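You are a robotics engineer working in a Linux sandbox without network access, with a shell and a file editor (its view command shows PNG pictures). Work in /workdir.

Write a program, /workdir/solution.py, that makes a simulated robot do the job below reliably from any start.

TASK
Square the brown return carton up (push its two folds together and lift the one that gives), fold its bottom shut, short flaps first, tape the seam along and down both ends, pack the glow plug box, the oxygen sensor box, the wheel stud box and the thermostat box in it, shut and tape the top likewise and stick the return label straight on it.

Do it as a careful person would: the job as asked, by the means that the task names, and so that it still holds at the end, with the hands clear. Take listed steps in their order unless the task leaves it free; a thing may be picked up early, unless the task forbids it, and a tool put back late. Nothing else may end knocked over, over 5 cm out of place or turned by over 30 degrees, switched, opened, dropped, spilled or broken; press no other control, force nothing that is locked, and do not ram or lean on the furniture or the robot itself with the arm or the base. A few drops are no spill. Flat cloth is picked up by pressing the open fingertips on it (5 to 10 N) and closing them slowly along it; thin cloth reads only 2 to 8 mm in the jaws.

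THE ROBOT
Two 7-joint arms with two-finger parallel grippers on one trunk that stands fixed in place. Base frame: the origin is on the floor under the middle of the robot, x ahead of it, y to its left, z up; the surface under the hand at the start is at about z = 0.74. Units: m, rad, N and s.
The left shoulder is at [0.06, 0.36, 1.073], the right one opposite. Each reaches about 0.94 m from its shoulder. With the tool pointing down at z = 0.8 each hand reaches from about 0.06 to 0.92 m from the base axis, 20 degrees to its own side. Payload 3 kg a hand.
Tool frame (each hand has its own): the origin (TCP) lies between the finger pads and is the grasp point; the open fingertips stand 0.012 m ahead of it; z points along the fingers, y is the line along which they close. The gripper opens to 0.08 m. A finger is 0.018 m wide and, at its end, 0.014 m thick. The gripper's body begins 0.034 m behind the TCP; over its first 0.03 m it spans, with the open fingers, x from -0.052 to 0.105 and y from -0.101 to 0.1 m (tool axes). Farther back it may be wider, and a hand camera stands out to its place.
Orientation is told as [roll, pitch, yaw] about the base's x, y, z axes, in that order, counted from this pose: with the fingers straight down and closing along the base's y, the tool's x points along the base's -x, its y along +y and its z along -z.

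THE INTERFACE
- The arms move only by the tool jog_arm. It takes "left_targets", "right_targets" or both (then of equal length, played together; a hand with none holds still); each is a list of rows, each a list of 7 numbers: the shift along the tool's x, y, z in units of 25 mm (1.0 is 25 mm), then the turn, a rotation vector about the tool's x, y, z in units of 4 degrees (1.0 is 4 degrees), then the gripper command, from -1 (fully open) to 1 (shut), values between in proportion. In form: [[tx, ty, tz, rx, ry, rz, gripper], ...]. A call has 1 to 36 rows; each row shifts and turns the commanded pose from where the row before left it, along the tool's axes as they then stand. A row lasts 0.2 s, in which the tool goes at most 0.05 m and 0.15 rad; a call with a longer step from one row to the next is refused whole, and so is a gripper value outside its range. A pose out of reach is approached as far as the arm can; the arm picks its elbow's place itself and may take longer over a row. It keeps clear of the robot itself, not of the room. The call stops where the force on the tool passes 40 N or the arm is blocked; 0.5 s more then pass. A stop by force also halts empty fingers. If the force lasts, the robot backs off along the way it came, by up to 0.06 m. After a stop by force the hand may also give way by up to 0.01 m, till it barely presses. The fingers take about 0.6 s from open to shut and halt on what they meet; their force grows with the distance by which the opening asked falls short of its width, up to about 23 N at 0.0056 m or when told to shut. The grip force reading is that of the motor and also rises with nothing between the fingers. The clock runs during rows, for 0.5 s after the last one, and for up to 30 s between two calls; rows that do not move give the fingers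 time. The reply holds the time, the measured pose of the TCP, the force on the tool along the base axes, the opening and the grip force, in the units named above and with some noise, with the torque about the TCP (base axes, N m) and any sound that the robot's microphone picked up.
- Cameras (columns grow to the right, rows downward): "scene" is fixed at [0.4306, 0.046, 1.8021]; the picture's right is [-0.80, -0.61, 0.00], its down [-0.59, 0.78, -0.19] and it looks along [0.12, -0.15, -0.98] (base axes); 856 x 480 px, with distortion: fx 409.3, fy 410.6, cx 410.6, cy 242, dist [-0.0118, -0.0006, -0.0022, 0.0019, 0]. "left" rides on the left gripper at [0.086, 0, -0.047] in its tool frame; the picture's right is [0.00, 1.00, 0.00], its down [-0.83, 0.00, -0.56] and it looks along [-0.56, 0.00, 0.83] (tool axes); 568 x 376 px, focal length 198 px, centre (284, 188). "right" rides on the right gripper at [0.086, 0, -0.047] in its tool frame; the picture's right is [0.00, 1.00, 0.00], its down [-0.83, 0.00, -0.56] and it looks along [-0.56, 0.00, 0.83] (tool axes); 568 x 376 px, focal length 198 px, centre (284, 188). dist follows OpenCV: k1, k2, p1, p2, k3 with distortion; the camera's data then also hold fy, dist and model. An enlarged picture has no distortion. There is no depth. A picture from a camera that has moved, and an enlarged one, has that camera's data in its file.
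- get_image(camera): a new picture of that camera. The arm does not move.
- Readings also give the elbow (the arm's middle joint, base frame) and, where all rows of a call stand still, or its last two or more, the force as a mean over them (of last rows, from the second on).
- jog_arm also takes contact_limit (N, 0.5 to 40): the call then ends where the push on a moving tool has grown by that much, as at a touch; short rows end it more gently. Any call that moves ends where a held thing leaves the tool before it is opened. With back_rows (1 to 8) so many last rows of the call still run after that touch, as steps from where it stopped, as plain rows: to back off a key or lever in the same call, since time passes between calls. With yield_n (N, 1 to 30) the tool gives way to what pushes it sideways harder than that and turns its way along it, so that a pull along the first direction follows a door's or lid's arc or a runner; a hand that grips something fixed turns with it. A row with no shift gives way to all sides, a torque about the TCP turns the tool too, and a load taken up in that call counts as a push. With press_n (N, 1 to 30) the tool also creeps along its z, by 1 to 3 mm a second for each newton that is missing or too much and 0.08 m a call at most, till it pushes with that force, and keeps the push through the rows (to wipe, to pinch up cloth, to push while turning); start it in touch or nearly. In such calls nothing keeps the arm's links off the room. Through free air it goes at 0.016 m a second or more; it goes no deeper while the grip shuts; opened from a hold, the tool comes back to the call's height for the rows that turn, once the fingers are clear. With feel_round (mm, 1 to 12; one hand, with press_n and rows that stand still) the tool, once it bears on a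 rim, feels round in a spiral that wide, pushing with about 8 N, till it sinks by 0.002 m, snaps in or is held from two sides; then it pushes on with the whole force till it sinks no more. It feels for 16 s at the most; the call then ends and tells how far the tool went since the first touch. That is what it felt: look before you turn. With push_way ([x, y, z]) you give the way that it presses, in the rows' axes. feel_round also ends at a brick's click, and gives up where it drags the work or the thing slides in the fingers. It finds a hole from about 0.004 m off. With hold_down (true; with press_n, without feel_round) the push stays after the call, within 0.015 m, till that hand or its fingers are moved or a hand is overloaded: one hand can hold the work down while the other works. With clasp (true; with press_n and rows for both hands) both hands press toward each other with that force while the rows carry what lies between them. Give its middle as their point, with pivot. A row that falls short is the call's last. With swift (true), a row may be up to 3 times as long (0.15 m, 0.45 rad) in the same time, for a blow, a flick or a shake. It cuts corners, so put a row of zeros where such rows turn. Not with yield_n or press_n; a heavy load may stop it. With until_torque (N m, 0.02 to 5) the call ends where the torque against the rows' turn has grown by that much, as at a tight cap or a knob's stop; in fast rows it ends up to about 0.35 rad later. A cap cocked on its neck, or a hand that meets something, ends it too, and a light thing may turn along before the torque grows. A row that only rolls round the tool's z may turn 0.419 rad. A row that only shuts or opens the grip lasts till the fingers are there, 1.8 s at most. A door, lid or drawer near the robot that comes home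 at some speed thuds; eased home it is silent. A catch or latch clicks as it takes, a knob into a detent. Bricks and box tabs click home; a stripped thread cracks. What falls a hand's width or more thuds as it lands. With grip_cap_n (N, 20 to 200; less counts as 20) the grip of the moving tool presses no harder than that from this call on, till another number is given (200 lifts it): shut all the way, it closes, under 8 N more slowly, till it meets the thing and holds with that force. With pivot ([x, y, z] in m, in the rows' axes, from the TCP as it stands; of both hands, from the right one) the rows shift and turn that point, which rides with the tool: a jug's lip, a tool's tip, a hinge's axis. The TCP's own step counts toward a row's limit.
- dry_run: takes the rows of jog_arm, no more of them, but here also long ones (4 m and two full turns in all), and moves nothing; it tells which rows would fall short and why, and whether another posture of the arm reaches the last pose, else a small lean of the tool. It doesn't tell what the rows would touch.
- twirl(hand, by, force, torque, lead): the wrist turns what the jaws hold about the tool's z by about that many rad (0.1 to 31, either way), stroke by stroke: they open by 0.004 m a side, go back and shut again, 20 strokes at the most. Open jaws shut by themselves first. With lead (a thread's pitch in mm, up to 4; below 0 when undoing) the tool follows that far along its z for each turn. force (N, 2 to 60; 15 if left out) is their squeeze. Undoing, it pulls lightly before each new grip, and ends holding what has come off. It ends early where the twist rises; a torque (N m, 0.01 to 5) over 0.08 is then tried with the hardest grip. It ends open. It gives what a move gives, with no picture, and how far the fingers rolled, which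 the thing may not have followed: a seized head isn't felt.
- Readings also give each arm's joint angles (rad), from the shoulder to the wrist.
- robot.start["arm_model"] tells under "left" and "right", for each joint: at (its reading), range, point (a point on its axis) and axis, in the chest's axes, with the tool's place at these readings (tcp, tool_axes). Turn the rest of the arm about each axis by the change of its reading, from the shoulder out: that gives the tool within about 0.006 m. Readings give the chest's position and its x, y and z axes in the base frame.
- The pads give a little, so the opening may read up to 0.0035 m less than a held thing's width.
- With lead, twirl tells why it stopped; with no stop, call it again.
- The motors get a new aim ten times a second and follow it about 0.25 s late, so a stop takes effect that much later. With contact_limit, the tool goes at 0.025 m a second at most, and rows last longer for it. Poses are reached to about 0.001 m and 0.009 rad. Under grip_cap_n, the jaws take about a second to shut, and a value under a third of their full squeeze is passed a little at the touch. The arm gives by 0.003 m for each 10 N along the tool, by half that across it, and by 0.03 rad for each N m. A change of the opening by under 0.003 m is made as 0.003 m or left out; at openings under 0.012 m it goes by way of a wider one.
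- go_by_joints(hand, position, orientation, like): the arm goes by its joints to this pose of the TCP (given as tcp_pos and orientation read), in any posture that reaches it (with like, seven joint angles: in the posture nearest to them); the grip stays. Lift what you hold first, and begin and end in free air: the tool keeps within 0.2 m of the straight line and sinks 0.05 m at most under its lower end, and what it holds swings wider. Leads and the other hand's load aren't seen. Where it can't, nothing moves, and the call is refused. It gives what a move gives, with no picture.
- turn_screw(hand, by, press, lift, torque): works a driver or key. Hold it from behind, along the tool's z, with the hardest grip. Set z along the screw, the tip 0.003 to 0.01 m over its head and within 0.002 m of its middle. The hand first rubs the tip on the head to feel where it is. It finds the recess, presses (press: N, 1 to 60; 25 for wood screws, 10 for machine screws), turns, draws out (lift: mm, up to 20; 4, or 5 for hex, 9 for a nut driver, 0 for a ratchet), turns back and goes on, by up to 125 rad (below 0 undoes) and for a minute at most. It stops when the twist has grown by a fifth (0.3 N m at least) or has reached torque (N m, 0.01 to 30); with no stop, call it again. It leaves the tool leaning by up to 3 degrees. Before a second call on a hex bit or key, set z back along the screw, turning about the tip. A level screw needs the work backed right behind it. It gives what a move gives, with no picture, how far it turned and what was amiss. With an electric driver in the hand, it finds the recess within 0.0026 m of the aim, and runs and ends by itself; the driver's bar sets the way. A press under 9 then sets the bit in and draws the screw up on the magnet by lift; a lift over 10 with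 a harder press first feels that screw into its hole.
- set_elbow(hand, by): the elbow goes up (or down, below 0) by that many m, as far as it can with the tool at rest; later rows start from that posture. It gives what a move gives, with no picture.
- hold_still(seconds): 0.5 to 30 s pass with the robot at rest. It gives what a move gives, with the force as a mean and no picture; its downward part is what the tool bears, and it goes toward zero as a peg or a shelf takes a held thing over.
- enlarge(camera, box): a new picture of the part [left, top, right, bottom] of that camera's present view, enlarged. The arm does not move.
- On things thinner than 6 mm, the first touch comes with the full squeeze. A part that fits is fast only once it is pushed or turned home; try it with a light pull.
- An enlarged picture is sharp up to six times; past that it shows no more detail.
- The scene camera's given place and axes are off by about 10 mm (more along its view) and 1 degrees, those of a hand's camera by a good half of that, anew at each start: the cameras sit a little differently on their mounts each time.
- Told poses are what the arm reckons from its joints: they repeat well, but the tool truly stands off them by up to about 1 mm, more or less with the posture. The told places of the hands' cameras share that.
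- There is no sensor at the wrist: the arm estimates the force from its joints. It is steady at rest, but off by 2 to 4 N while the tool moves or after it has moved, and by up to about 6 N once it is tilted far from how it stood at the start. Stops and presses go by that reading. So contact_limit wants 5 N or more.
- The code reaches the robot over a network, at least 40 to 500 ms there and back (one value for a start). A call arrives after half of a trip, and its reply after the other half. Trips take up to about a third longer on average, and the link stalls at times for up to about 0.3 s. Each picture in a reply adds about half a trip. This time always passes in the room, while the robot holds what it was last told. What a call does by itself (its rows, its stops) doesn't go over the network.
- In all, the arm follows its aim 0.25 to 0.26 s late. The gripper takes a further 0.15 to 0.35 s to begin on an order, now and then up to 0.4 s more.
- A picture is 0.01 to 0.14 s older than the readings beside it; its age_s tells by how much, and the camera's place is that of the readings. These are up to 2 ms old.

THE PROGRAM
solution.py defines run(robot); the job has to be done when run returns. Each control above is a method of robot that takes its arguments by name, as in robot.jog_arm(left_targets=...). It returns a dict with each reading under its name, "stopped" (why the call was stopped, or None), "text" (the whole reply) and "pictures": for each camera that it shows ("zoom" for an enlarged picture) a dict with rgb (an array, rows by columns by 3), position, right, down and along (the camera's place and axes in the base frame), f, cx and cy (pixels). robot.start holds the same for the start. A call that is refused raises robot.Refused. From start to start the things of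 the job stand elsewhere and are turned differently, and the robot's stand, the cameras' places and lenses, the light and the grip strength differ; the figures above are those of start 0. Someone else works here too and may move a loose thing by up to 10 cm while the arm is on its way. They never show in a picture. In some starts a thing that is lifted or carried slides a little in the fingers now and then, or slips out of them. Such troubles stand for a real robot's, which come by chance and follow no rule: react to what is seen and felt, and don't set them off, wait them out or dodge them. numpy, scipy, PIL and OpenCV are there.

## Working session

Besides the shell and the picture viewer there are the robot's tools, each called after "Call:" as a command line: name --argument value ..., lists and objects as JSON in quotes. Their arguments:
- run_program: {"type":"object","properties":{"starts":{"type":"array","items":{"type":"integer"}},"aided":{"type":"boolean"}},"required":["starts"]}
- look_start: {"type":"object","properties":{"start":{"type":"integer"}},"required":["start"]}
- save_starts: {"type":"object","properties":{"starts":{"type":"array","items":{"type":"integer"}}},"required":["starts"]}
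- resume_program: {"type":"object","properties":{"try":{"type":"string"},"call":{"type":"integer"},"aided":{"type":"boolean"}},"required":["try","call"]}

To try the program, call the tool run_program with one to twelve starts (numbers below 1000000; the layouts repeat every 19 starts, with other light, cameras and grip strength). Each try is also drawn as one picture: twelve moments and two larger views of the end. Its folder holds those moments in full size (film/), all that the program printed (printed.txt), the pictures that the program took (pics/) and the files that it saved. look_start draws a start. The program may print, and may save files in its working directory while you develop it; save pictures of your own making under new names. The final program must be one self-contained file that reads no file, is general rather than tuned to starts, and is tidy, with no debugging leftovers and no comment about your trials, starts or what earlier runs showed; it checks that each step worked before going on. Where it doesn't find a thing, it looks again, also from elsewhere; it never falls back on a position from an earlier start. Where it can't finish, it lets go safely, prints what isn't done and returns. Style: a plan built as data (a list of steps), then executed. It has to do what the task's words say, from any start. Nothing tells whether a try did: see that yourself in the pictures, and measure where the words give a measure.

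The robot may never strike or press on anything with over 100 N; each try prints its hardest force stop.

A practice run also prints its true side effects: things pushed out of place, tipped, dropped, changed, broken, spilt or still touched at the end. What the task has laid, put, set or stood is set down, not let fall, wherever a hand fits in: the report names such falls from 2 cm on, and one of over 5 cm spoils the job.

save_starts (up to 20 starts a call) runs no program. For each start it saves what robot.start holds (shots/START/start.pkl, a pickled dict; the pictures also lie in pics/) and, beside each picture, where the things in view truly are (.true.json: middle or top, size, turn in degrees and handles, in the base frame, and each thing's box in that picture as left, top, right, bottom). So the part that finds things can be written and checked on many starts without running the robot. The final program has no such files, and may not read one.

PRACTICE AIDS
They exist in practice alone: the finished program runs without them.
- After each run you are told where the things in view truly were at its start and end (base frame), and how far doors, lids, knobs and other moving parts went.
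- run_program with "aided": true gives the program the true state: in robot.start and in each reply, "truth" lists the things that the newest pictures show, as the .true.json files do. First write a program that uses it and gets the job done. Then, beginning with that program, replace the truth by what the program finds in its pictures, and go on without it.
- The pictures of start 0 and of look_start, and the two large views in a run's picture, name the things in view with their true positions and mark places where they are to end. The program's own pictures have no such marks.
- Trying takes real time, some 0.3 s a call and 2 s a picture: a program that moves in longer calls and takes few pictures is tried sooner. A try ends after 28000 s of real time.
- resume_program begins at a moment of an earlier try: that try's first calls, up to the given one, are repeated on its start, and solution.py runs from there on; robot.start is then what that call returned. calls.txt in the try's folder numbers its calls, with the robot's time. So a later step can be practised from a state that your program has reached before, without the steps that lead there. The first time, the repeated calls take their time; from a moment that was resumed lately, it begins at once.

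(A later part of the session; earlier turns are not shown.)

View /workdir/view/a.png

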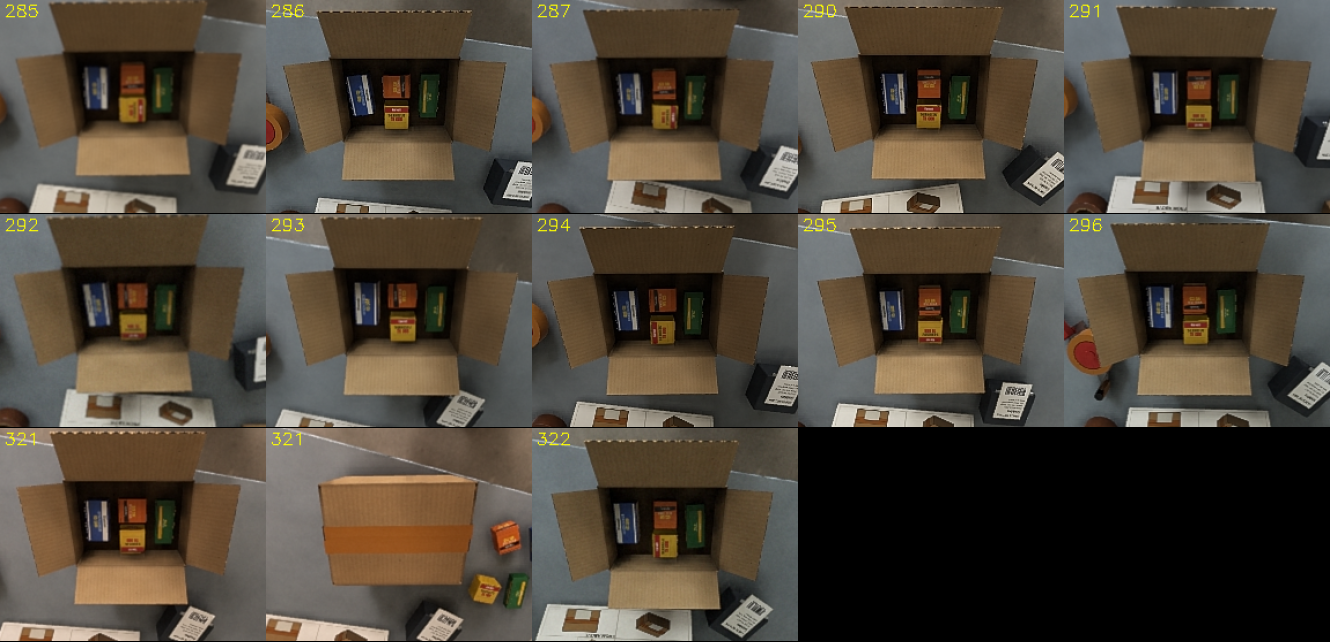

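View /workdir/view/b.png

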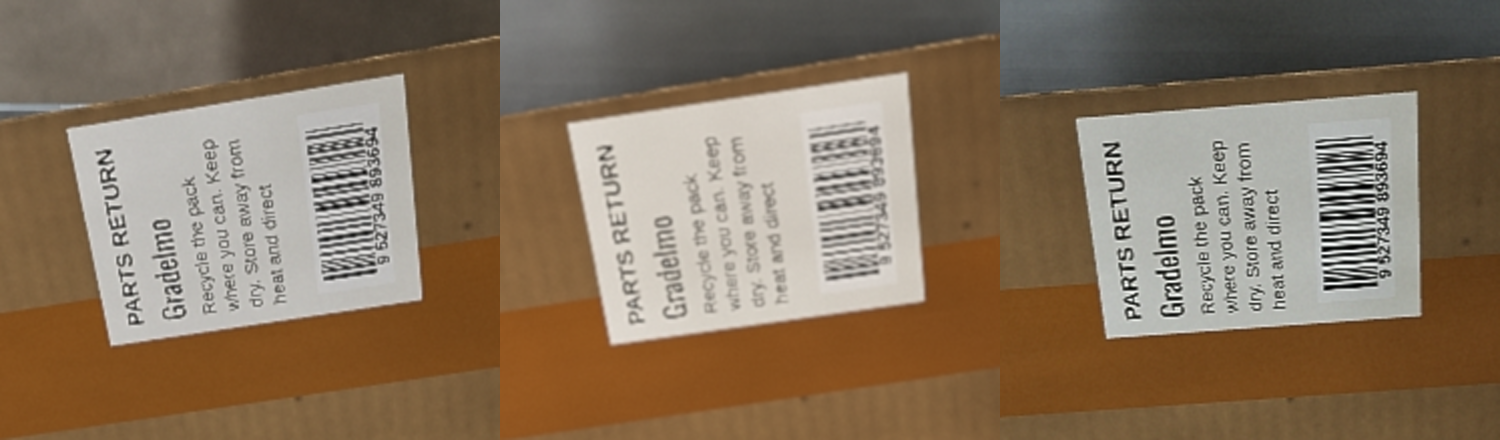

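Call:
run_program --starts '[316,317,318,319,320,326,327,340,346,310,312,355]'

```text
start 316: the program ran to its end; ended at 1599 s after 905 calls; force stops 0; side effects: none; picture: runs/115_start316/film.png
truly, at the start (base frame, m): brown return carton middle [0.596, -0.26, 0.742], turned -98.0 degrees; glow plug box middle [0.579, 0.056, 0.754], turned -21.0 degrees; brown return carton inside top [0.552, -0.253, 0.828], turned -98.0 degrees; oxygen sensor box middle [0.533, 0.187, 0.762], turned 28.0 degrees; wheel stud box middle [0.679, -0.04, 0.76], turned 98.0 degrees; thermostat box middle [0.667, 0.234, 0.765], turned -20.0 degrees; return label middle [0.792, 0.004, 0.815], turned -116.0 degrees; brown return carton back bottom flap middle [0.478, -0.414, 0.752], turned to 0.0 degrees (shut 90.0, open 0.0); brown return carton front bottom flap middle [0.503, -0.246, 0.742], turned to 0.0 degrees (shut 90.0, open 0.0); brown return carton left bottom flap middle [0.512, -0.212, 0.749], turned to 0.0 degrees (shut 90.0, open 0.0); brown return carton back wall middle [0.571, -0.428, 0.752], turned to 178.0 degrees (shut 90.0, open 0.0); brown return carton left wall middle [0.601, -0.225, 0.749], turned to 2.0 degrees (shut 90.0, open 0.0); brown return carton back top flap middle [0.664, -0.442, 0.752], turned to 0.0 degrees (shut 90.0, open 0.0); brown return carton front top flap middle [0.689, -0.274, 0.742], turned to 0.0 degrees (shut 90.0, open 0.0); brown return carton left top flap middle [0.69, -0.238, 0.749], turned to 0.0 degrees (shut 90.0, open 0.0); label feeder middle [0.815, -0.007, 0.777], turned -116.0 degrees
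truly, at the end (base frame, m): brown return carton middle [0.66, -0.204, 0.792], turned -84.0 degrees; return label middle [0.532, -0.216, 0.845], turned -173.0 degrees; brown return carton right top flap middle [0.581, -0.294, 0.839], turned to 89.9 degrees (shut 90.0, open 0.0)
truly, parts that move: brown return carton back bottom flap turns from 90 (shut) to 0 (open) degrees: 0 at the start, 0 to 90.3 on the way, 90 at the end; brown return carton front bottom flap turns from 90 (shut) to 0 (open) degrees: 0 at the start, 0 to 90.3 on the way, 90 at the end; brown return carton left bottom flap turns from 90 (shut) to 0 (open) degrees: 0 at the start, -0.7 to 145.1 on the way, 89.7 at the end; brown return carton back wall turns from 90 (shut) to 0 (open) degrees: 178 at the start, 45.3 to 178 on the way, 92.2 at the end; brown return carton left wall turns from 90 (shut) to 0 (open) degrees: 2 at the start, 2 to 134.7 on the way, 87.8 at the end; brown return carton back top flap turns from 90 (shut) to 0 (open) degrees: 0 at the start, -94.1 to 90.3 on the way, 90.2 at the end; brown return carton front top flap turns from 90 (shut) to 0 (open) degrees: 0 at the start, -73.7 to 90.3 on the way, 90.1 at the end; brown return carton left top flap turns from 90 (shut) to 0 (open) degrees: 0 at the start, -81.5 to 102.5 on the way, 89.9 at the end
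pack the glow plug box: the glow plug box was not where it had been seen
pack the thermostat box: a move was cut short: stopped in row 19 (left hand): the held thing left the tool; the commanded pose is now the measured one
The carton is packed, taped and labelled.

start 317: the program ran to its end; ended at 1769 s after 1130 calls; force stops 0; side effects: none; picture: runs/115_start317/film.png
truly, at the start (base frame, m): glow plug box middle [0.691, 0.306, 0.754], turned -58.0 degrees; brown return carton inside top [0.66, -0.141, 0.828], turned -113.0 degrees; oxygen sensor box middle [0.644, 0.052, 0.762], turned 179.0 degrees; wheel stud box middle [0.585, 0.16, 0.76], turned -109.0 degrees; thermostat box middle [0.715, 0.186, 0.765], turned -84.0 degrees; return label middle [0.851, 0.106, 0.815], turned -86.0 degrees; brown return carton back bottom flap middle [0.55, -0.279, 0.752], turned to 0.0 degrees (shut 90.0, open 0.0); brown return carton back wall middle [0.636, -0.315, 0.752], turned to 178.0 degrees (shut 90.0, open 0.0); brown return carton right bottom flap middle [0.54, -0.313, 0.745], turned to -0.0 degrees (shut 90.0, open 0.0); brown return carton front bottom flap middle [0.615, -0.122, 0.742], turned to 0.0 degrees (shut 90.0, open 0.0); brown return carton back top flap middle [0.723, -0.351, 0.752], turned to 0.0 degrees (shut 90.0, open 0.0); brown return carton left bottom flap middle [0.632, -0.091, 0.749], turned to 0.0 degrees (shut 90.0, open 0.0); brown return carton left wall middle [0.715, -0.126, 0.749], turned to 2.0 degrees (shut 90.0, open 0.0); brown return carton front top flap middle [0.788, -0.194, 0.742], turned to 0.0 degrees (shut 90.0, open 0.0); brown return carton left top flap middle [0.798, -0.16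, 0.749], turned to 0.0 degrees (shut 90.0, open 0.0); red tape gun middle [0.697, -0.565, 0.769], turned -17.0 degrees
truly, at the end (base frame, m): brown return carton middle [0.712, -0.149, 0.792], turned -82.0 degrees; return label middle [0.583, -0.165, 0.845], turned -172.0 degrees
truly, parts that move: brown return carton back bottom flap turns from 90 (shut) to 0 (open) degrees: 0 at the start, 0 to 90.3 on the way, 90 at the end; brown return carton back wall turns from 90 (shut) to 0 (open) degrees: 178 at the start, 45.9 to 178 on the way, 91.5 at the end; brown return carton right bottom flap turns from 90 (shut) to 0 (open) degrees: -0 at the start, -0 to 145.4 on the way, 89.7 at the end; brown return carton front bottom flap turns from 90 (shut) to 0 (open) degrees: 0 at the start, 0 to 90.3 on the way, 90 at the end; brown return carton back top flap turns from 90 (shut) to 0 (open) degrees: 0 at the start, -94.2 to 90.4 on the way, 90.2 at the end; brown return carton left bottom flap turns from 90 (shut) to 0 (open) degrees: 0 at the start, -0.8 to 143.5 on the way, 89.7 at the end; brown return carton left wall turns from 90 (shut) to 0 (open) degrees: 2 at the start, 2 to 134.1 on the way, 88.5 at the end; brown return carton front top flap turns from 90 (shut) to 0 (open) degrees: 0 at the start, -74.9 to 90.3 on the way, 90.2 at the end
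tape the bottom: a move was cut short: stopped in row 25 (right hand): the held thing left the tool; the commanded pose is now the measured one
pack the wheel stud box: a move was cut short: stopped in row 4 (left hand): the held thing left the tool; the commanded pose is now the measured one
tape the top: a move was cut short: stopped in row 5 (right hand): the held thing left the tool; the commanded pose is now the measured one
tape the top: the tape gun is not in its place
tape the top: the fingers did not get a proper hold
The carton is packed, taped and labelled.

start 318: the program ran to its end; ended at 1298 s after 804 calls; force stops 0; side effects: none; picture: runs/115_start318/film.png
truly, at the start (base frame, m): brown return carton middle [0.567, -0.111, 0.742], turned -81.0 degrees; glow plug box middle [0.603, 0.12, 0.754], turned -102.0 degrees; brown return carton inside top [0.523, -0.118, 0.828], turned -81.0 degrees; oxygen sensor box middle [0.524, 0.293, 0.762], turned -149.0 degrees; wheel stud box middle [0.646, 0.28, 0.76], turned -98.0 degrees; thermostat box middle [0.512, 0.183, 0.765], turned 178.0 degrees; return label middle [0.737, 0.144, 0.815], turned -100.0 degrees; brown return carton back bottom flap middle [0.501, -0.294, 0.752], turned to 0.0 degrees (shut 90.0, open 0.0); brown return carton front bottom flap middle [0.475, -0.126, 0.742], turned to 0.0 degrees (shut 90.0, open 0.0); brown return carton left bottom flap middle [0.473, -0.091, 0.749], turned to 0.0 degrees (shut 90.0, open 0.0); brown return carton back wall middle [0.594, -0.279, 0.752], turned to 178.0 degrees (shut 90.0, open 0.0); brown return carton left wall middle [0.562, -0.077, 0.749], turned to 2.0 degrees (shut 90.0, open 0.0); label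 feeder middle [0.763, 0.139, 0.777], turned -100.0 degrees; brown return carton back top flap middle [0.687, -0.264, 0.752], turned to 0.0 degrees (shut 90.0, open 0.0); brown return carton front top flap middle [0.66, -0.097, 0.742], turned to 0.0 degrees (shut 90.0, open 0.0); brown return carton left top flap middle [0.651, -0.062, 0.749], turned to 0.0 degrees (shut 90.0, open 0.0)
truly, at the end (base frame, m): brown return carton middle [0.658, -0.185, 0.792], turned -82.0 degrees; return label middle [0.529, -0.201, 0.845], turned -172.0 degrees
truly, parts that move: brown return carton back bottom flap turns from 90 (shut) to 0 (open) degrees: 0 at the start, 0 to 90.3 on the way, 90 at the end; brown return carton front bottom flap turns from 90 (shut) to 0 (open) degrees: 0 at the start, 0 to 90.3 on the way, 90 at the end; brown return carton left bottom flap turns from 90 (shut) to 0 (open) degrees: 0 at the start, -1.1 to 148.1 on the way, 89.7 at the end; brown return carton back wall turns from 90 (shut) to 0 (open) degrees: 178 at the start, 46 to 178 on the way, 92 at the end; brown return carton left wall turns from 90 (shut) to 0 (open) degrees: 2 at the start, 2 to 134 on the way, 88 at the end; brown return carton back top flap turns from 90 (shut) to 0 (open) degrees: 0 at the start, -93.6 to 90.3 on the way, 90.2 at the end; brown return carton front top flap turns from 90 (shut) to 0 (open) degrees: 0 at the start, -74.5 to 90.3 on the way, 90.2 at the end; brown return carton left top flap turns from 90 (shut) to 0 (open) degrees: 0 at the start, -81.7 to 102.5 on the way, 89.9 at the end
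square the carton up: a move was cut short: stopped in row 17 (left hand): the held thing left the tool; the commanded pose is now the measured one
tape the top: a move was cut short: stopped in row 16 (right hand): the held thing left the tool; the commanded pose is now the measured one
The carton is packed, taped and labelled.

start 319: the program ran to its end; ended at 1359 s after 737 calls; force stops 0; side effects: none; picture: runs/115_start319/film.png
truly, at the start (base frame, m): brown return carton middle [0.563, -0.284, 0.742], turned -77.0 degrees; glow plug box middle [0.519, -0.042, 0.754], turned -88.0 degrees; brown return carton inside top [0.52, -0.295, 0.828], turned -77.0 degrees; oxygen sensor box middle [0.62, -0.094, 0.762], turned -2.0 degrees; wheel stud box middle [0.536, 0.118, 0.76], turned -141.0 degrees; thermostat box middle [0.668, -0.004, 0.765], turned 104.0 degrees; return label middle [0.783, 0.01, 0.815], turned -99.0 degrees; brown return carton left bottom flap middle [0.468, -0.271, 0.749], turned to 0.0 degrees (shut 90.0, open 0.0); brown return carton front bottom flap middle [0.472, -0.306, 0.742], turned to 0.0 degrees (shut 90.0, open 0.0); brown return carton left wall middle [0.555, -0.25, 0.749], turned to 2.0 degrees (shut 90.0, open 0.0); brown return carton back bottom flap middle [0.511, -0.471, 0.752], turned to 0.0 degrees (shut 90.0, open 0.0); brown return carton back wall middle [0.603, -0.449, 0.752], turned to 178.0 degrees (shut 90.0, open 0.0); brown return carton left top flap middle [0.643, -0.229, 0.749], turned to 0.0 degrees (shut 90.0, open 0.0); brown return carton front top flap middle [0.655, -0.262, 0.742], turned to 0.0 degrees (shut 90.0, open 0.0); brown return carton back top flap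 middle [0.694, -0.428, 0.752], turned to 0.0 degrees (shut 90.0, open 0.0); label feeder middle [0.808, 0.006, 0.777], turned -99.0 degrees
truly, at the end (base frame, m): brown return carton middle [0.656, -0.185, 0.792], turned -82.0 degrees; return label middle [0.529, -0.2, 0.845], turned -173.0 degrees
truly, parts that move: brown return carton left bottom flap turns from 90 (shut) to 0 (open) degrees: 0 at the start, -1 to 144.8 on the way, 89.7 at the end; brown return carton front bottom flap turns from 90 (shut) to 0 (open) degrees: 0 at the start, 0 to 90.3 on the way, 90 at the end; brown return carton left wall turns from 90 (shut) to 0 (open) degrees: 2 at the start, 2 to 134.6 on the way, 87.8 at the end; brown return carton back bottom flap turns from 90 (shut) to 0 (open) degrees: 0 at the start, 0 to 90.3 on the way, 90 at the end; brown return carton back wall turns from 90 (shut) to 0 (open) degrees: 178 at the start, 45.4 to 178 on the way, 92.2 at the end; brown return carton left top flap turns from 90 (shut) to 0 (open) degrees: 0 at the start, -82.3 to 100.7 on the way, 89.9 at the end; brown return carton front top flap turns from 90 (shut) to 0 (open) degrees: 0 at the start, -75.1 to 90.3 on the way, 90.1 at the end; brown return carton back top flap turns from 90 (shut) to 0 (open) degrees: 0 at the start, -94.3 to 90.3 on the way, 90.2 at the end
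The carton is packed, taped and labelled.

start 320: the program ran to its end; ended at 1309 s after 740 calls; force stops 0; side effects: none; picture: runs/115_start320/film.png
truly, at the start (base frame, m): brown return carton middle [0.597, -0.182, 0.742], turned -89.0 degrees; glow plug box middle [0.622, 0.156, 0.754], turned -122.0 degrees; brown return carton inside top [0.552, -0.183, 0.828], turned -89.0 degrees; oxygen sensor box middle [0.657, 0.015, 0.762], turned -176.0 degrees; wheel stud box middle [0.697, 0.277, 0.76], turned -57.0 degrees; thermostat box middle [0.534, 0.049, 0.765], turned 1.0 degrees; return label middle [0.771, 0.076, 0.815], turned -74.0 degrees; brown return carton back wall middle [0.6, -0.352, 0.752], turned to 178.0 degrees (shut 90.0, open 0.0); brown return carton back top flap middle [0.694, -0.35, 0.752], turned to 0.0 degrees (shut 90.0, open 0.0); brown return carton back bottom flap middle [0.507, -0.354, 0.752], turned to 0.0 degrees (shut 90.0, open 0.0); brown return carton front top flap middle [0.691, -0.18, 0.742], turned to 0.0 degrees (shut 90.0, open 0.0); brown return carton left wall middle [0.596, -0.147, 0.749], turned to 2.0 degrees (shut 90.0, open 0.0); brown return carton left top flap middle [0.686, -0.145, 0.749], turned to 0.0 degrees (shut 90.0, open 0.0); brown return carton front bottom flap middle [0.503, -0.184, 0.742], turned to 0.0 degrees (shut 90.0, open 0.0); brown return carton left bottom flap middle [0.506, -0.149, 0.749], turned to 0.0 degrees (shut 90.0, open 0.0); red tape gun middle [0.702, -0.596, 0.769], turned 15.0 degrees
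truly, at the end (base frame, m): brown return carton middle [0.657, -0.202, 0.792], turned -82.0 degrees; return label middle [0.53, -0.217, 0.845], turned -171.0 degrees; brown return carton right top flap middle [0.582, -0.295, 0.839], turned to 89.9 degrees (shut 90.0, open 0.0)
truly, parts that move: brown return carton back wall turns from 90 (shut) to 0 (open) degrees: 178 at the start, 45.8 to 178 on the way, 91.5 at the end; brown return carton back top flap turns from 90 (shut) to 0 (open) degrees: 0 at the start, -94.1 to 90.3 on the way, 90.2 at the end; brown return carton back bottom flap turns from 90 (shut) to 0 (open) degrees: 0 at the start, 0 to 90.3 on the way, 90 at the end; brown return carton front top flap turns from 90 (shut) to 0 (open) degrees: 0 at the start, -76.2 to 90.3 on the way, 90.1 at the end; brown return carton left wall turns from 90 (shut) to 0 (open) degrees: 2 at the start, 2 to 134.2 on the way, 88.5 at the end; brown return carton left top flap turns from 90 (shut) to 0 (open) degrees: 0 at the start, -81.3 to 103.9 on the way, 89.9 at the end; brown return carton front bottom flap turns from 90 (shut) to 0 (open) degrees: 0 at the start, 0 to 90.3 on the way, 90 at the end; brown return carton left bottom flap turns from 90 (shut) to 0 (open) degrees: 0 at the start, -1.3 to 143.6 on the way, 89.7 at the end
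The carton is packed, taped and labelled.

start 326: the program ran to its end; ended at 1421 s after 815 calls; force stops 0; side effects: none; picture: runs/115_start326/film.png
truly, at the start (base frame, m): brown return carton middle [0.626, -0.242, 0.742], turned -102.0 degrees; glow plug box middle [0.566, 0.254, 0.754], turned -81.0 degrees; brown return carton inside top [0.582, -0.233, 0.828], turned -102.0 degrees; oxygen sensor box middle [0.479, 0.053, 0.762], turned -77.0 degrees; wheel stud box middle [0.653, 0.225, 0.76], turned 23.0 degrees; thermostat box middle [0.46, -0.106, 0.765], turned -2.0 degrees; return label middle [0.638, 0.034, 0.815], turned -74.0 degrees; brown return carton front bottom flap middle [0.534, -0.223, 0.742], turned to 0.0 degrees (shut 90.0, open 0.0); brown return carton back bottom flap middle [0.498, -0.389, 0.752], turned to 0.0 degrees (shut 90.0, open 0.0); brown return carton left bottom flap middle [0.545, -0.189, 0.749], turned to 0.0 degrees (shut 90.0, open 0.0); label feeder middle [0.663, 0.042, 0.777], turned -74.0 degrees; brown return carton back wall middle [0.59, -0.408, 0.752], turned to 178.0 degrees (shut 90.0, open 0.0); brown return carton left wall middle [0.633, -0.208, 0.749], turned to 2.0 degrees (shut 90.0, open 0.0); brown return carton front top flap middle [0.717, -0.262, 0.742], turned to 0.0 degrees (shut 90.0, open 0.0); brown return carton left top flap middle [0.721, -0.227, 0.749], turned to 0.0 degrees (shut 90.0, open 0.0); brown return carton back top flap middle [0.681, -0.428, 0.752], turned to 0.0 degrees (shut 90.0, open 0.0)
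truly, at the end (base frame, m): brown return carton middle [0.644, -0.199, 0.792], turned -85.0 degrees; return label middle [0.517, -0.211, 0.845], turned -175.0 degrees; brown return carton right top flap middle [0.564, -0.289, 0.839], turned to 89.9 degrees (shut 90.0, open 0.0); brown return carton right wall middle [0.569, -0.332, 0.792], turned to 87.8 degrees (shut 90.0, open 0.0)
truly, parts that move: brown return carton front bottom flap turns from 90 (shut) to 0 (open) degrees: 0 at the start, 0 to 90.3 on the way, 90 at the end; brown return carton back bottom flap turns from 90 (shut) to 0 (open) degrees: 0 at the start, 0 to 90.3 on the way, 90 at the end; brown return carton left bottom flap turns from 90 (shut) to 0 (open) degrees: 0 at the start, -0.8 to 145.3 on the way, 89.7 at the end; brown return carton back wall turns from 90 (shut) to 0 (open) degrees: 178 at the start, 45.5 to 178 on the way, 92.2 at the end; brown return carton left wall turns from 90 (shut) to 0 (open) degrees: 2 at the start, 2 to 134.5 on the way, 87.8 at the end; brown return carton front top flap turns from 90 (shut) to 0 (open) degrees: 0 at the start, -75.2 to 90.3 on the way, 90.1 at the end; brown return carton left top flap turns from 90 (shut) to 0 (open) degrees: 0 at the start, -83 to 103.6 on the way, 89.9 at the end; brown return carton back top flap turns from 90 (shut) to 0 (open) degrees: 0 at the start, -94.5 to 90.3 on the way, 90.2 at the end
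pack the glow plug box: a move was cut short: stopped in row 11 (left hand): the held thing left the tool; the commanded pose is now the measured one
pack the wheel stud box: a move was cut short: stopped in row 4 (left hand): the held thing left the tool; the commanded pose is now the measured one
The carton is packed, taped and labelled.

start 327: the program ran to its end; ended at 1530 s after 824 calls; force stops 0; side effects: none; picture: runs/115_start327/film.png
truly, at the start (base frame, m): brown return carton middle [0.552, -0.264, 0.742], turned -87.0 degrees; glow plug box middle [0.521, 0.25, 0.754], turned -32.0 degrees; brown return carton inside top [0.507, -0.266, 0.828], turned -87.0 degrees; oxygen sensor box middle [0.6, 0.103, 0.762], turned 95.0 degrees; wheel stud box middle [0.697, 0.169, 0.76], turned 36.0 degrees; thermostat box middle [0.586, -0.064, 0.765], turned -24.0 degrees; return label middle [0.722, 0.003, 0.815], turned -74.0 degrees; brown return carton back wall middle [0.56, -0.433, 0.752], turned to 178.0 degrees (shut 90.0, open 0.0); brown return carton right wall middle [0.561, -0.469, 0.745], turned to 2.0 degrees (shut 90.0, open 0.0); brown return carton back bottom flap middle [0.466, -0.438, 0.752], turned to 0.0 degrees (shut 90.0, open 0.0); brown return carton back top flap middle [0.653, -0.429, 0.752], turned to 0.0 degrees (shut 90.0, open 0.0); brown return carton right bottom flap middle [0.471, -0.473, 0.745], turned to -0.0 degrees (shut 90.0, open 0.0); brown return carton right top flap middle [0.651, -0.464, 0.745], turned to -0.0 degrees (shut 90.0, open 0.0); brown return carton front bottom flap middle [0.458, -0.268, 0.742], turned to 0.0 degrees (shut 90.0, open 0.0); brown return carton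 left wall middle [0.55, -0.229, 0.749], turned to 2.0 degrees (shut 90.0, open 0.0); brown return carton front top flap middle [0.645, -0.259, 0.742], turned to 0.0 degrees (shut 90.0, open 0.0)
truly, at the end (base frame, m): brown return carton middle [0.669, -0.228, 0.792], turned -82.0 degrees; return label middle [0.54, -0.243, 0.845], turned -172.0 degrees; brown return carton right top flap middle [0.592, -0.319, 0.839], turned to 89.9 degrees (shut 90.0, open 0.0); brown return carton back top flap middle [0.54, -0.249, 0.843], turned to 90.2 degrees (shut 90.0, open 0.0)
truly, parts that move: brown return carton back wall turns from 90 (shut) to 0 (open) degrees: 178 at the start, 46 to 178 on the way, 91.1 at the end; brown return carton right wall turns from 90 (shut) to 0 (open) degrees: 2 at the start, 2 to 134 on the way, 88.9 at the end; brown return carton back bottom flap turns from 90 (shut) to 0 (open) degrees: 0 at the start, 0 to 90.3 on the way, 90 at the end; brown return carton back top flap turns from 90 (shut) to 0 (open) degrees: 0 at the start, -93.2 to 90.3 on the way, 90.2 at the end; brown return carton right bottom flap turns from 90 (shut) to 0 (open) degrees: -0 at the start, -0 to 147.7 on the way, 89.7 at the end; brown return carton right top flap turns from 90 (shut) to 0 (open) degrees: -0 at the start, -82 to 103 on the way, 89.9 at the end; brown return carton front bottom flap turns from 90 (shut) to 0 (open) degrees: 0 at the start, 0 to 90.3 on the way, 90 at the end; brown return carton left wall turns from 90 (shut) to 0 (open) degrees: 2 at the start, 2 to 134 on the way, 88.9 at the end
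tape the bottom: a move was cut short: stopped in row 5 (right hand): the held thing left the tool; the commanded pose is now the measured one
The carton is packed, taped and labelled.

start 340: the program ran to its end; ended at 1204 s after 709 calls; force stops 0; side effects: none; picture: runs/115_start340/film.png
truly, at the start (base frame, m): brown return carton middle [0.579, -0.255, 0.742], turned -66.0 degrees; glow plug box middle [0.691, 0.201, 0.754], turned 16.0 degrees; brown return carton inside top [0.538, -0.273, 0.828], turned -66.0 degrees; oxygen sensor box middle [0.645, -0.014, 0.762], turned 30.0 degrees; wheel stud box middle [0.556, 0.102, 0.76], turned -56.0 degrees; thermostat box middle [0.699, 0.107, 0.765], turned 90.0 degrees; return label middle [0.823, 0.013, 0.815], turned -105.0 degrees; brown return carton left bottom flap middle [0.482, -0.26, 0.749], turned to 0.0 degrees (shut 90.0, open 0.0); brown return carton front bottom flap middle [0.493, -0.293, 0.742], turned to 0.0 degrees (shut 90.0, open 0.0); brown return carton left wall middle [0.564, -0.223, 0.749], turned to 2.0 degrees (shut 90.0, open 0.0); brown return carton left top flap middle [0.646, -0.186, 0.749], turned to 0.0 degrees (shut 90.0, open 0.0); brown return carton back bottom flap middle [0.563, -0.448, 0.752], turned to 0.0 degrees (shut 90.0, open 0.0); brown return carton front top flap middle [0.664, -0.216, 0.742], turned to 0.0 degrees (shut 90.0, open 0.0); brown return carton back wall middle [0.649, -0.409, 0.752], turned to 178.0 degrees (shut 90.0, open 0.0); brown return carton back top flap middle [0.734, -0.371, 0.752], turned to 0.0 degrees (shut 90.0, open 0.0); label feeder middle [0.848, 0.006, 0.777], turned -105.0 degrees
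truly, at the end (base frame, m): brown return carton middle [0.659, -0.19, 0.792], turned -81.0 degrees; return label middle [0.535, -0.206, 0.845], turned -171.0 degrees
truly, parts that move: brown return carton left bottom flap turns from 90 (shut) to 0 (open) degrees: 0 at the start, -1.9 to 147.1 on the way, 89.7 at the end; brown return carton front bottom flap turns from 90 (shut) to 0 (open) degrees: 0 at the start, 0 to 90.3 on the way, 90 at the end; brown return carton left wall turns from 90 (shut) to 0 (open) degrees: 2 at the start, 2 to 134.4 on the way, 88.5 at the end; brown return carton left top flap turns from 90 (shut) to 0 (open) degrees: 0 at the start, -82 to 100.5 on the way, 89.9 at the end; brown return carton back bottom flap turns from 90 (shut) to 0 (open) degrees: 0 at the start, 0 to 90.3 on the way, 90 at the end; brown return carton front top flap turns from 90 (shut) to 0 (open) degrees: 0 at the start, -74.8 to 90.3 on the way, 90.1 at the end; brown return carton back wall turns from 90 (shut) to 0 (open) degrees: 178 at the start, 45.6 to 178 on the way, 91.5 at the end; brown return carton back top flap turns from 90 (shut) to 0 (open) degrees: 0 at the start, -92.7 to 90.3 on the way, 90.2 at the end
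The carton is packed, taped and labelled.

start 346: the program ran to its end; ended at 1304 s after 732 calls; force stops 0; side effects: none; picture: runs/115_start346/film.png
truly, at the start (base frame, m): brown return carton middle [0.552, -0.264, 0.742], turned -87.0 degrees; glow plug box middle [0.521, 0.25, 0.754], turned -32.0 degrees; brown return carton inside top [0.507, -0.266, 0.828], turned -87.0 degrees; oxygen sensor box middle [0.6, 0.103, 0.762], turned 95.0 degrees; wheel stud box middle [0.697, 0.169, 0.76], turned 36.0 degrees; thermostat box middle [0.586, -0.064, 0.765], turned -24.0 degrees; return label middle [0.722, 0.003, 0.815], turned -74.0 degrees; brown return carton back wall middle [0.56, -0.433, 0.752], turned to 178.0 degrees (shut 90.0, open 0.0); brown return carton back top flap middle [0.653, -0.429, 0.752], turned to 0.0 degrees (shut 90.0, open 0.0); brown return carton back bottom flap middle [0.466, -0.438, 0.752], turned to 0.0 degrees (shut 90.0, open 0.0); brown return carton front top flap middle [0.645, -0.259, 0.742], turned to 0.0 degrees (shut 90.0, open 0.0); brown return carton left wall middle [0.55, -0.229, 0.749], turned to 2.0 degrees (shut 90.0, open 0.0); brown return carton left top flap middle [0.64, -0.224, 0.749], turned to 0.0 degrees (shut 90.0, open 0.0); brown return carton front bottom flap middle [0.458, -0.268, 0.742], turned to 0.0 degrees (shut 90.0, open 0.0); brown return carton left bottom flap middle [0.46, -0.233, 0.749], turned to 0.0 degrees (shut 90.0, open 0.0); label feeder middle [0.747, 0.01, 0.777], turned -74.0 degrees
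truly, at the end (base frame, m): brown return carton middle [0.661, -0.23, 0.792], turned -85.0 degrees; return label middle [0.534, -0.24, 0.845], turned -174.0 degrees; brown return carton right top flap middle [0.581, -0.319, 0.839], turned to 89.9 degrees (shut 90.0, open 0.0); brown return carton back top flap middle [0.532, -0.248, 0.843], turned to 90.2 degrees (shut 90.0, open 0.0); brown return carton right wall middle [0.587, -0.362, 0.792], turned to 87.8 degrees (shut 90.0, open 0.0)
truly, parts that move: brown return carton back wall turns from 90 (shut) to 0 (open) degrees: 178 at the start, 46 to 178 on the way, 92.2 at the end; brown return carton back top flap turns from 90 (shut) to 0 (open) degrees: 0 at the start, -94.8 to 90.3 on the way, 90.2 at the end; brown return carton back bottom flap turns from 90 (shut) to 0 (open) degrees: 0 at the start, 0 to 90.3 on the way, 90 at the end; brown return carton front top flap turns from 90 (shut) to 0 (open) degrees: 0 at the start, -74.5 to 90.3 on the way, 90.1 at the end; brown return carton left wall turns from 90 (shut) to 0 (open) degrees: 2 at the start, 2 to 134 on the way, 87.8 at the end; brown return carton left top flap turns from 90 (shut) to 0 (open) degrees: 0 at the start, -82.6 to 101.8 on the way, 89.9 at the end; brown return carton front bottom flap turns from 90 (shut) to 0 (open) degrees: 0 at the start, 0 to 90.3 on the way, 90 at the end; brown return carton left bottom flap turns from 90 (shut) to 0 (open) degrees: 0 at the start, -1.2 to 144.5 on the way, 89.7 at the end
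The carton is packed, taped and labelled.

start 310: the program ran to its end; ended at 1604 s after 890 calls; force stops 1, the hardest at 40 N; side effects: none; picture: runs/115_start310/film.png
truly, at the start (base frame, m): brown return carton middle [0.404, -0.193, 0.742], turned -87.0 degrees; glow plug box middle [0.305, 0.076, 0.754], turned 73.0 degrees; brown return carton inside top [0.36, -0.196, 0.828], turned -87.0 degrees; oxygen sensor box middle [0.425, 0.05, 0.762], turned -93.0 degrees; wheel stud box middle [0.359, 0.182, 0.76], turned -179.0 degrees; thermostat box middle [0.408, 0.255, 0.765], turned 1.0 degrees; return label middle [0.555, 0.095, 0.815], turned -90.0 degrees; brown return carton front top flap middle [0.498, -0.187, 0.742], turned to 0.0 degrees (shut 90.0, open 0.0); brown return carton left top flap middle [0.492, -0.153, 0.749], turned to 0.0 degrees (shut 90.0, open 0.0); brown return carton back top flap middle [0.508, -0.357, 0.752], turned to 0.0 degrees (shut 90.0, open 0.0); brown return carton left wall middle [0.402, -0.158, 0.749], turned to 2.0 degrees (shut 90.0, open 0.0); brown return carton back wall middle [0.415, -0.363, 0.752], turned to 178.0 degrees (shut 90.0, open 0.0); label feeder middle [0.581, 0.095, 0.777], turned -90.0 degrees; brown return carton front bottom flap middle [0.311, -0.199, 0.742], turned to 0.0 degrees (shut 90.0, open 0.0); brown return carton left bottom flap middle [0.312, -0.164, 0.749], turned to 0.0 degrees (shut 90.0, open 0.0); brown return carton back bottom flap middle [0.321, -0.368, 0.752], turned to 0.0 degrees (shut 90.0, open 0.0)
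truly, at the end (base frame, m): brown return carton middle [0.572, -0.23, 0.792], turned -88.0 degrees; return label middle [0.446, -0.233, 0.845], turned -178.0 degrees; red tape gun middle [0.464, -0.587, 0.769], turned 6.0 degrees; brown return carton right top flap middle [0.487, -0.315, 0.839], turned to 89.9 degrees (shut 90.0, open 0.0); brown return carton right wall middle [0.49, -0.358, 0.792], turned to 87.8 degrees (shut 90.0, open 0.0); brown return carton back top flap middle [0.442, -0.241, 0.843], turned to 90.1 degrees (shut 90.0, open 0.0); brown return carton back wall middle [0.399, -0.243, 0.792], turned to 92.2 degrees (shut 90.0, open 0.0)
truly, parts that move: brown return carton front top flap turns from 90 (shut) to 0 (open) degrees: 0 at the start, -75.2 to 90.3 on the way, 90.1 at the end; brown return carton left top flap turns from 90 (shut) to 0 (open) degrees: 0 at the start, -82.7 to 99.7 on the way, 89.9 at the end; brown return carton back top flap turns from 90 (shut) to 0 (open) degrees: 0 at the start, -93.7 to 90.3 on the way, 90.1 at the end; brown return carton left wall turns from 90 (shut) to 0 (open) degrees: 2 at the start, 2 to 134.5 on the way, 87.8 at the end; brown return carton back wall turns from 90 (shut) to 0 (open) degrees: 178 at the start, 45.5 to 178 on the way, 92.2 at the end; brown return carton front bottom flap turns from 90 (shut) to 0 (open) degrees: 0 at the start, 0 to 90.3 on the way, 90 at the end; brown return carton left bottom flap turns from 90 (shut) to 0 (open) degrees: 0 at the start, -1.5 to 145.7 on the way, 89.7 at the end; brown return carton back bottom flap turns from 90 (shut) to 0 (open) degrees: 0 at the start, 0 to 90.3 on the way, 90 at the end
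tape the bottom: a move was cut short: stopped in row 17 (right hand): the held thing left the tool; the commanded pose is now the measured one
tape the top: a move was cut short: stopped in row 33 (right hand): the held thing left the tool; the commanded pose is now the measured one
stick the label on: a move was cut short: stopped in row 1 (right hand): the force on the tool passed its limit at 40 N (the readings are from after the stop); the commanded pose is now the measured one
The carton is packed, taped and labelled.

start 312: the program ran to its end; ended at 1844 s after 981 calls; force stops 0; side effects: none; picture: runs/115_start312/film.png
truly, at the start (base frame, m): brown return carton middle [0.742, -0.166, 0.742], turned -93.0 degrees; glow plug box middle [0.603, 0.112, 0.754], turned -115.0 degrees; brown return carton inside top [0.698, -0.164, 0.828], turned -93.0 degrees; oxygen sensor box middle [0.635, 0.235, 0.762], turned -16.0 degrees; wheel stud box middle [0.738, 0.109, 0.76], turned 43.0 degrees; thermostat box middle [0.726, 0.011, 0.765], turned -116.0 degrees; return label middle [0.874, 0.045, 0.815], turned -105.0 degrees; brown return carton back bottom flap middle [0.64, -0.331, 0.752], turned to 0.0 degrees (shut 90.0, open 0.0); brown return carton front bottom flap middle [0.649, -0.161, 0.742], turned to 0.0 degrees (shut 90.0, open 0.0); brown return carton left bottom flap middle [0.654, -0.126, 0.749], turned to 0.0 degrees (shut 90.0, open 0.0); brown return carton right bottom flap middle [0.642, -0.366, 0.745], turned to -0.0 degrees (shut 90.0, open 0.0); brown return carton back wall middle [0.734, -0.336, 0.752], turned to 178.0 degrees (shut 90.0, open 0.0); brown return carton left wall middle [0.744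, -0.131, 0.749], turned to 2.0 degrees (shut 90.0, open 0.0)
truly, at the end (base frame, m): brown return carton middle [0.73, -0.138, 0.792], turned -82.0 degrees; return label middle [0.601, -0.154, 0.845], turned -172.0 degrees
truly, parts that move: brown return carton back bottom flap turns from 90 (shut) to 0 (open) degrees: 0 at the start, 0 to 90.3 on the way, 90 at the end; brown return carton front bottom flap turns from 90 (shut) to 0 (open) degrees: 0 at the start, 0 to 90.3 on the way, 90 at the end; brown return carton left bottom flap turns from 90 (shut) to 0 (open) degrees: 0 at the start, -1 to 144.5 on the way, 89.7 at the end; brown return carton right bottom flap turns from 90 (shut) to 0 (open) degrees: -0 at the start, -0 to 143.3 on the way, 89.7 at the end; brown return carton back wall turns from 90 (shut) to 0 (open) degrees: 178 at the start, 45.6 to 178 on the way, 91.1 at the end; brown return carton left wall turns from 90 (shut) to 0 (open) degrees: 2 at the start, 2 to 134.4 on the way, 88.9 at the end; brown return carton back top flap turns from 90 (shut) to 0 (open) degrees: 0 at the start, -93.5 to 90.3 on the way, 90.1 at the end; brown return carton left top flap turns from 90 (shut) to 0 (open) degrees: 0 at the start, -81.5 to 103.1 on the way, 89.9 at the end
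square the carton up: a move was cut short: stopped in row 15 (left hand): the held thing left the tool; the commanded pose is now the measured one
square the carton up: the glow plug box was not where it had been seen
square the carton up: a move was cut short: stopped in row 4 (left hand): the held thing left the tool; the commanded pose is now the measured one
tape the bottom: a move was cut short: stopped in row 27 (right hand): the held thing left the tool; the commanded pose is now the measured one
The carton is packed, taped and labelled.

start 355: the program ran to its end; ended at 1185 s after 708 calls; force stops 0; side effects: none; picture: runs/115_start355/film.png
truly, at the start (base frame, m): brown return carton middle [0.702, -0.158, 0.742], turned -113.0 degrees; glow plug box middle [0.691, 0.306, 0.754], turned -58.0 degrees; brown return carton inside top [0.66, -0.141, 0.828], turned -113.0 degrees; oxygen sensor box middle [0.644, 0.052, 0.762], turned 179.0 degrees; wheel stud box middle [0.585, 0.16, 0.76], turned -109.0 degrees; thermostat box middle [0.715, 0.186, 0.765], turned -84.0 degrees; return label middle [0.851, 0.106, 0.815], turned -86.0 degrees; brown return carton back wall middle [0.636, -0.315, 0.752], turned to 178.0 degrees (shut 90.0, open 0.0); brown return carton back bottom flap middle [0.55, -0.279, 0.752], turned to 0.0 degrees (shut 90.0, open 0.0); brown return carton back top flap middle [0.723, -0.351, 0.752], turned to 0.0 degrees (shut 90.0, open 0.0); brown return carton front bottom flap middle [0.615, -0.122, 0.742], turned to 0.0 degrees (shut 90.0, open 0.0); brown return carton left wall middle [0.715, -0.126, 0.749], turned to 2.0 degrees (shut 90.0, open 0.0); brown return carton front top flap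 middle [0.788, -0.194, 0.742], turned to 0.0 degrees (shut 90.0, open 0.0); red tape gun middle [0.697, -0.565, 0.769], turned -17.0 degrees; brown return carton left bottom flap middle [0.632, -0.091, 0.749], turned to 0.0 degrees (shut 90.0, open 0.0); brown return carton left top flap middle [0.798, -0.16, 0.749], turned to 0.0 degrees (shut 90.0, open 0.0)
truly, at the end (base frame, m): brown return carton middle [0.714, -0.146, 0.792], turned -82.0 degrees; return label middle [0.586, -0.162, 0.845], turned -172.0 degrees
truly, parts that move: brown return carton back wall turns from 90 (shut) to 0 (open) degrees: 178 at the start, 45.9 to 178 on the way, 91.4 at the end; brown return carton back bottom flap turns from 90 (shut) to 0 (open) degrees: 0 at the start, 0 to 90.3 on the way, 90 at the end; brown return carton back top flap turns from 90 (shut) to 0 (open) degrees: 0 at the start, -93.5 to 90.3 on the way, 90.2 at the end; brown return carton front bottom flap turns from 90 (shut) to 0 (open) degrees: 0 at the start, 0 to 90.3 on the way, 90 at the end; brown return carton left wall turns from 90 (shut) to 0 (open) degrees: 2 at the start, 2 to 134.1 on the way, 88.6 at the end; brown return carton front top flap turns from 90 (shut) to 0 (open) degrees: 0 at the start, -75.1 to 90.3 on the way, 90.2 at the end; brown return carton left bottom flap turns from 90 (shut) to 0 (open) degrees: 0 at the start, -1.1 to 143.8 on the way, 89.7 at the end; brown return carton left top flap turns from 90 (shut) to 0 (open) degrees: 0 at the start, -81 to 100.6 on the way, 89.9 at the end
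The carton is packed, taped and labelled.
```

```bash
cd /workdir; dev/END 115; dev/MID 115
```

```text
(no output)
```

```bash
cd /workdir; cmp solution.py src/old/v114/solution_final.py && echo "solution.py = v114 final"; ls -d runs/11[4-9]* | tr '\n' ' '; ls -la /tmp/end.png view/a.png
```

```text
solution.py = v114 final
runs/114_start285 runs/114_start286 runs/114_start287 runs/114_start290 runs/114_start291 runs/114_start292 runs/114_start293 runs/114_start294 runs/114_start295 runs/114_start296 runs/114_start321 runs/114_start322 runs/115_start310 runs/115_start312 runs/115_start316 runs/115_start317 runs/115_start318 runs/115_start319 runs/115_start320 runs/115_start326 runs/115_start327 runs/115_start340 runs/115_start346 runs/115_start355 -rw-r--r-- 1 agent agent 1345139 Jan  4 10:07 /tmp/end.png
-rw-r--r-- 1 agent agent  953201 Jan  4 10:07 view/a.png
```

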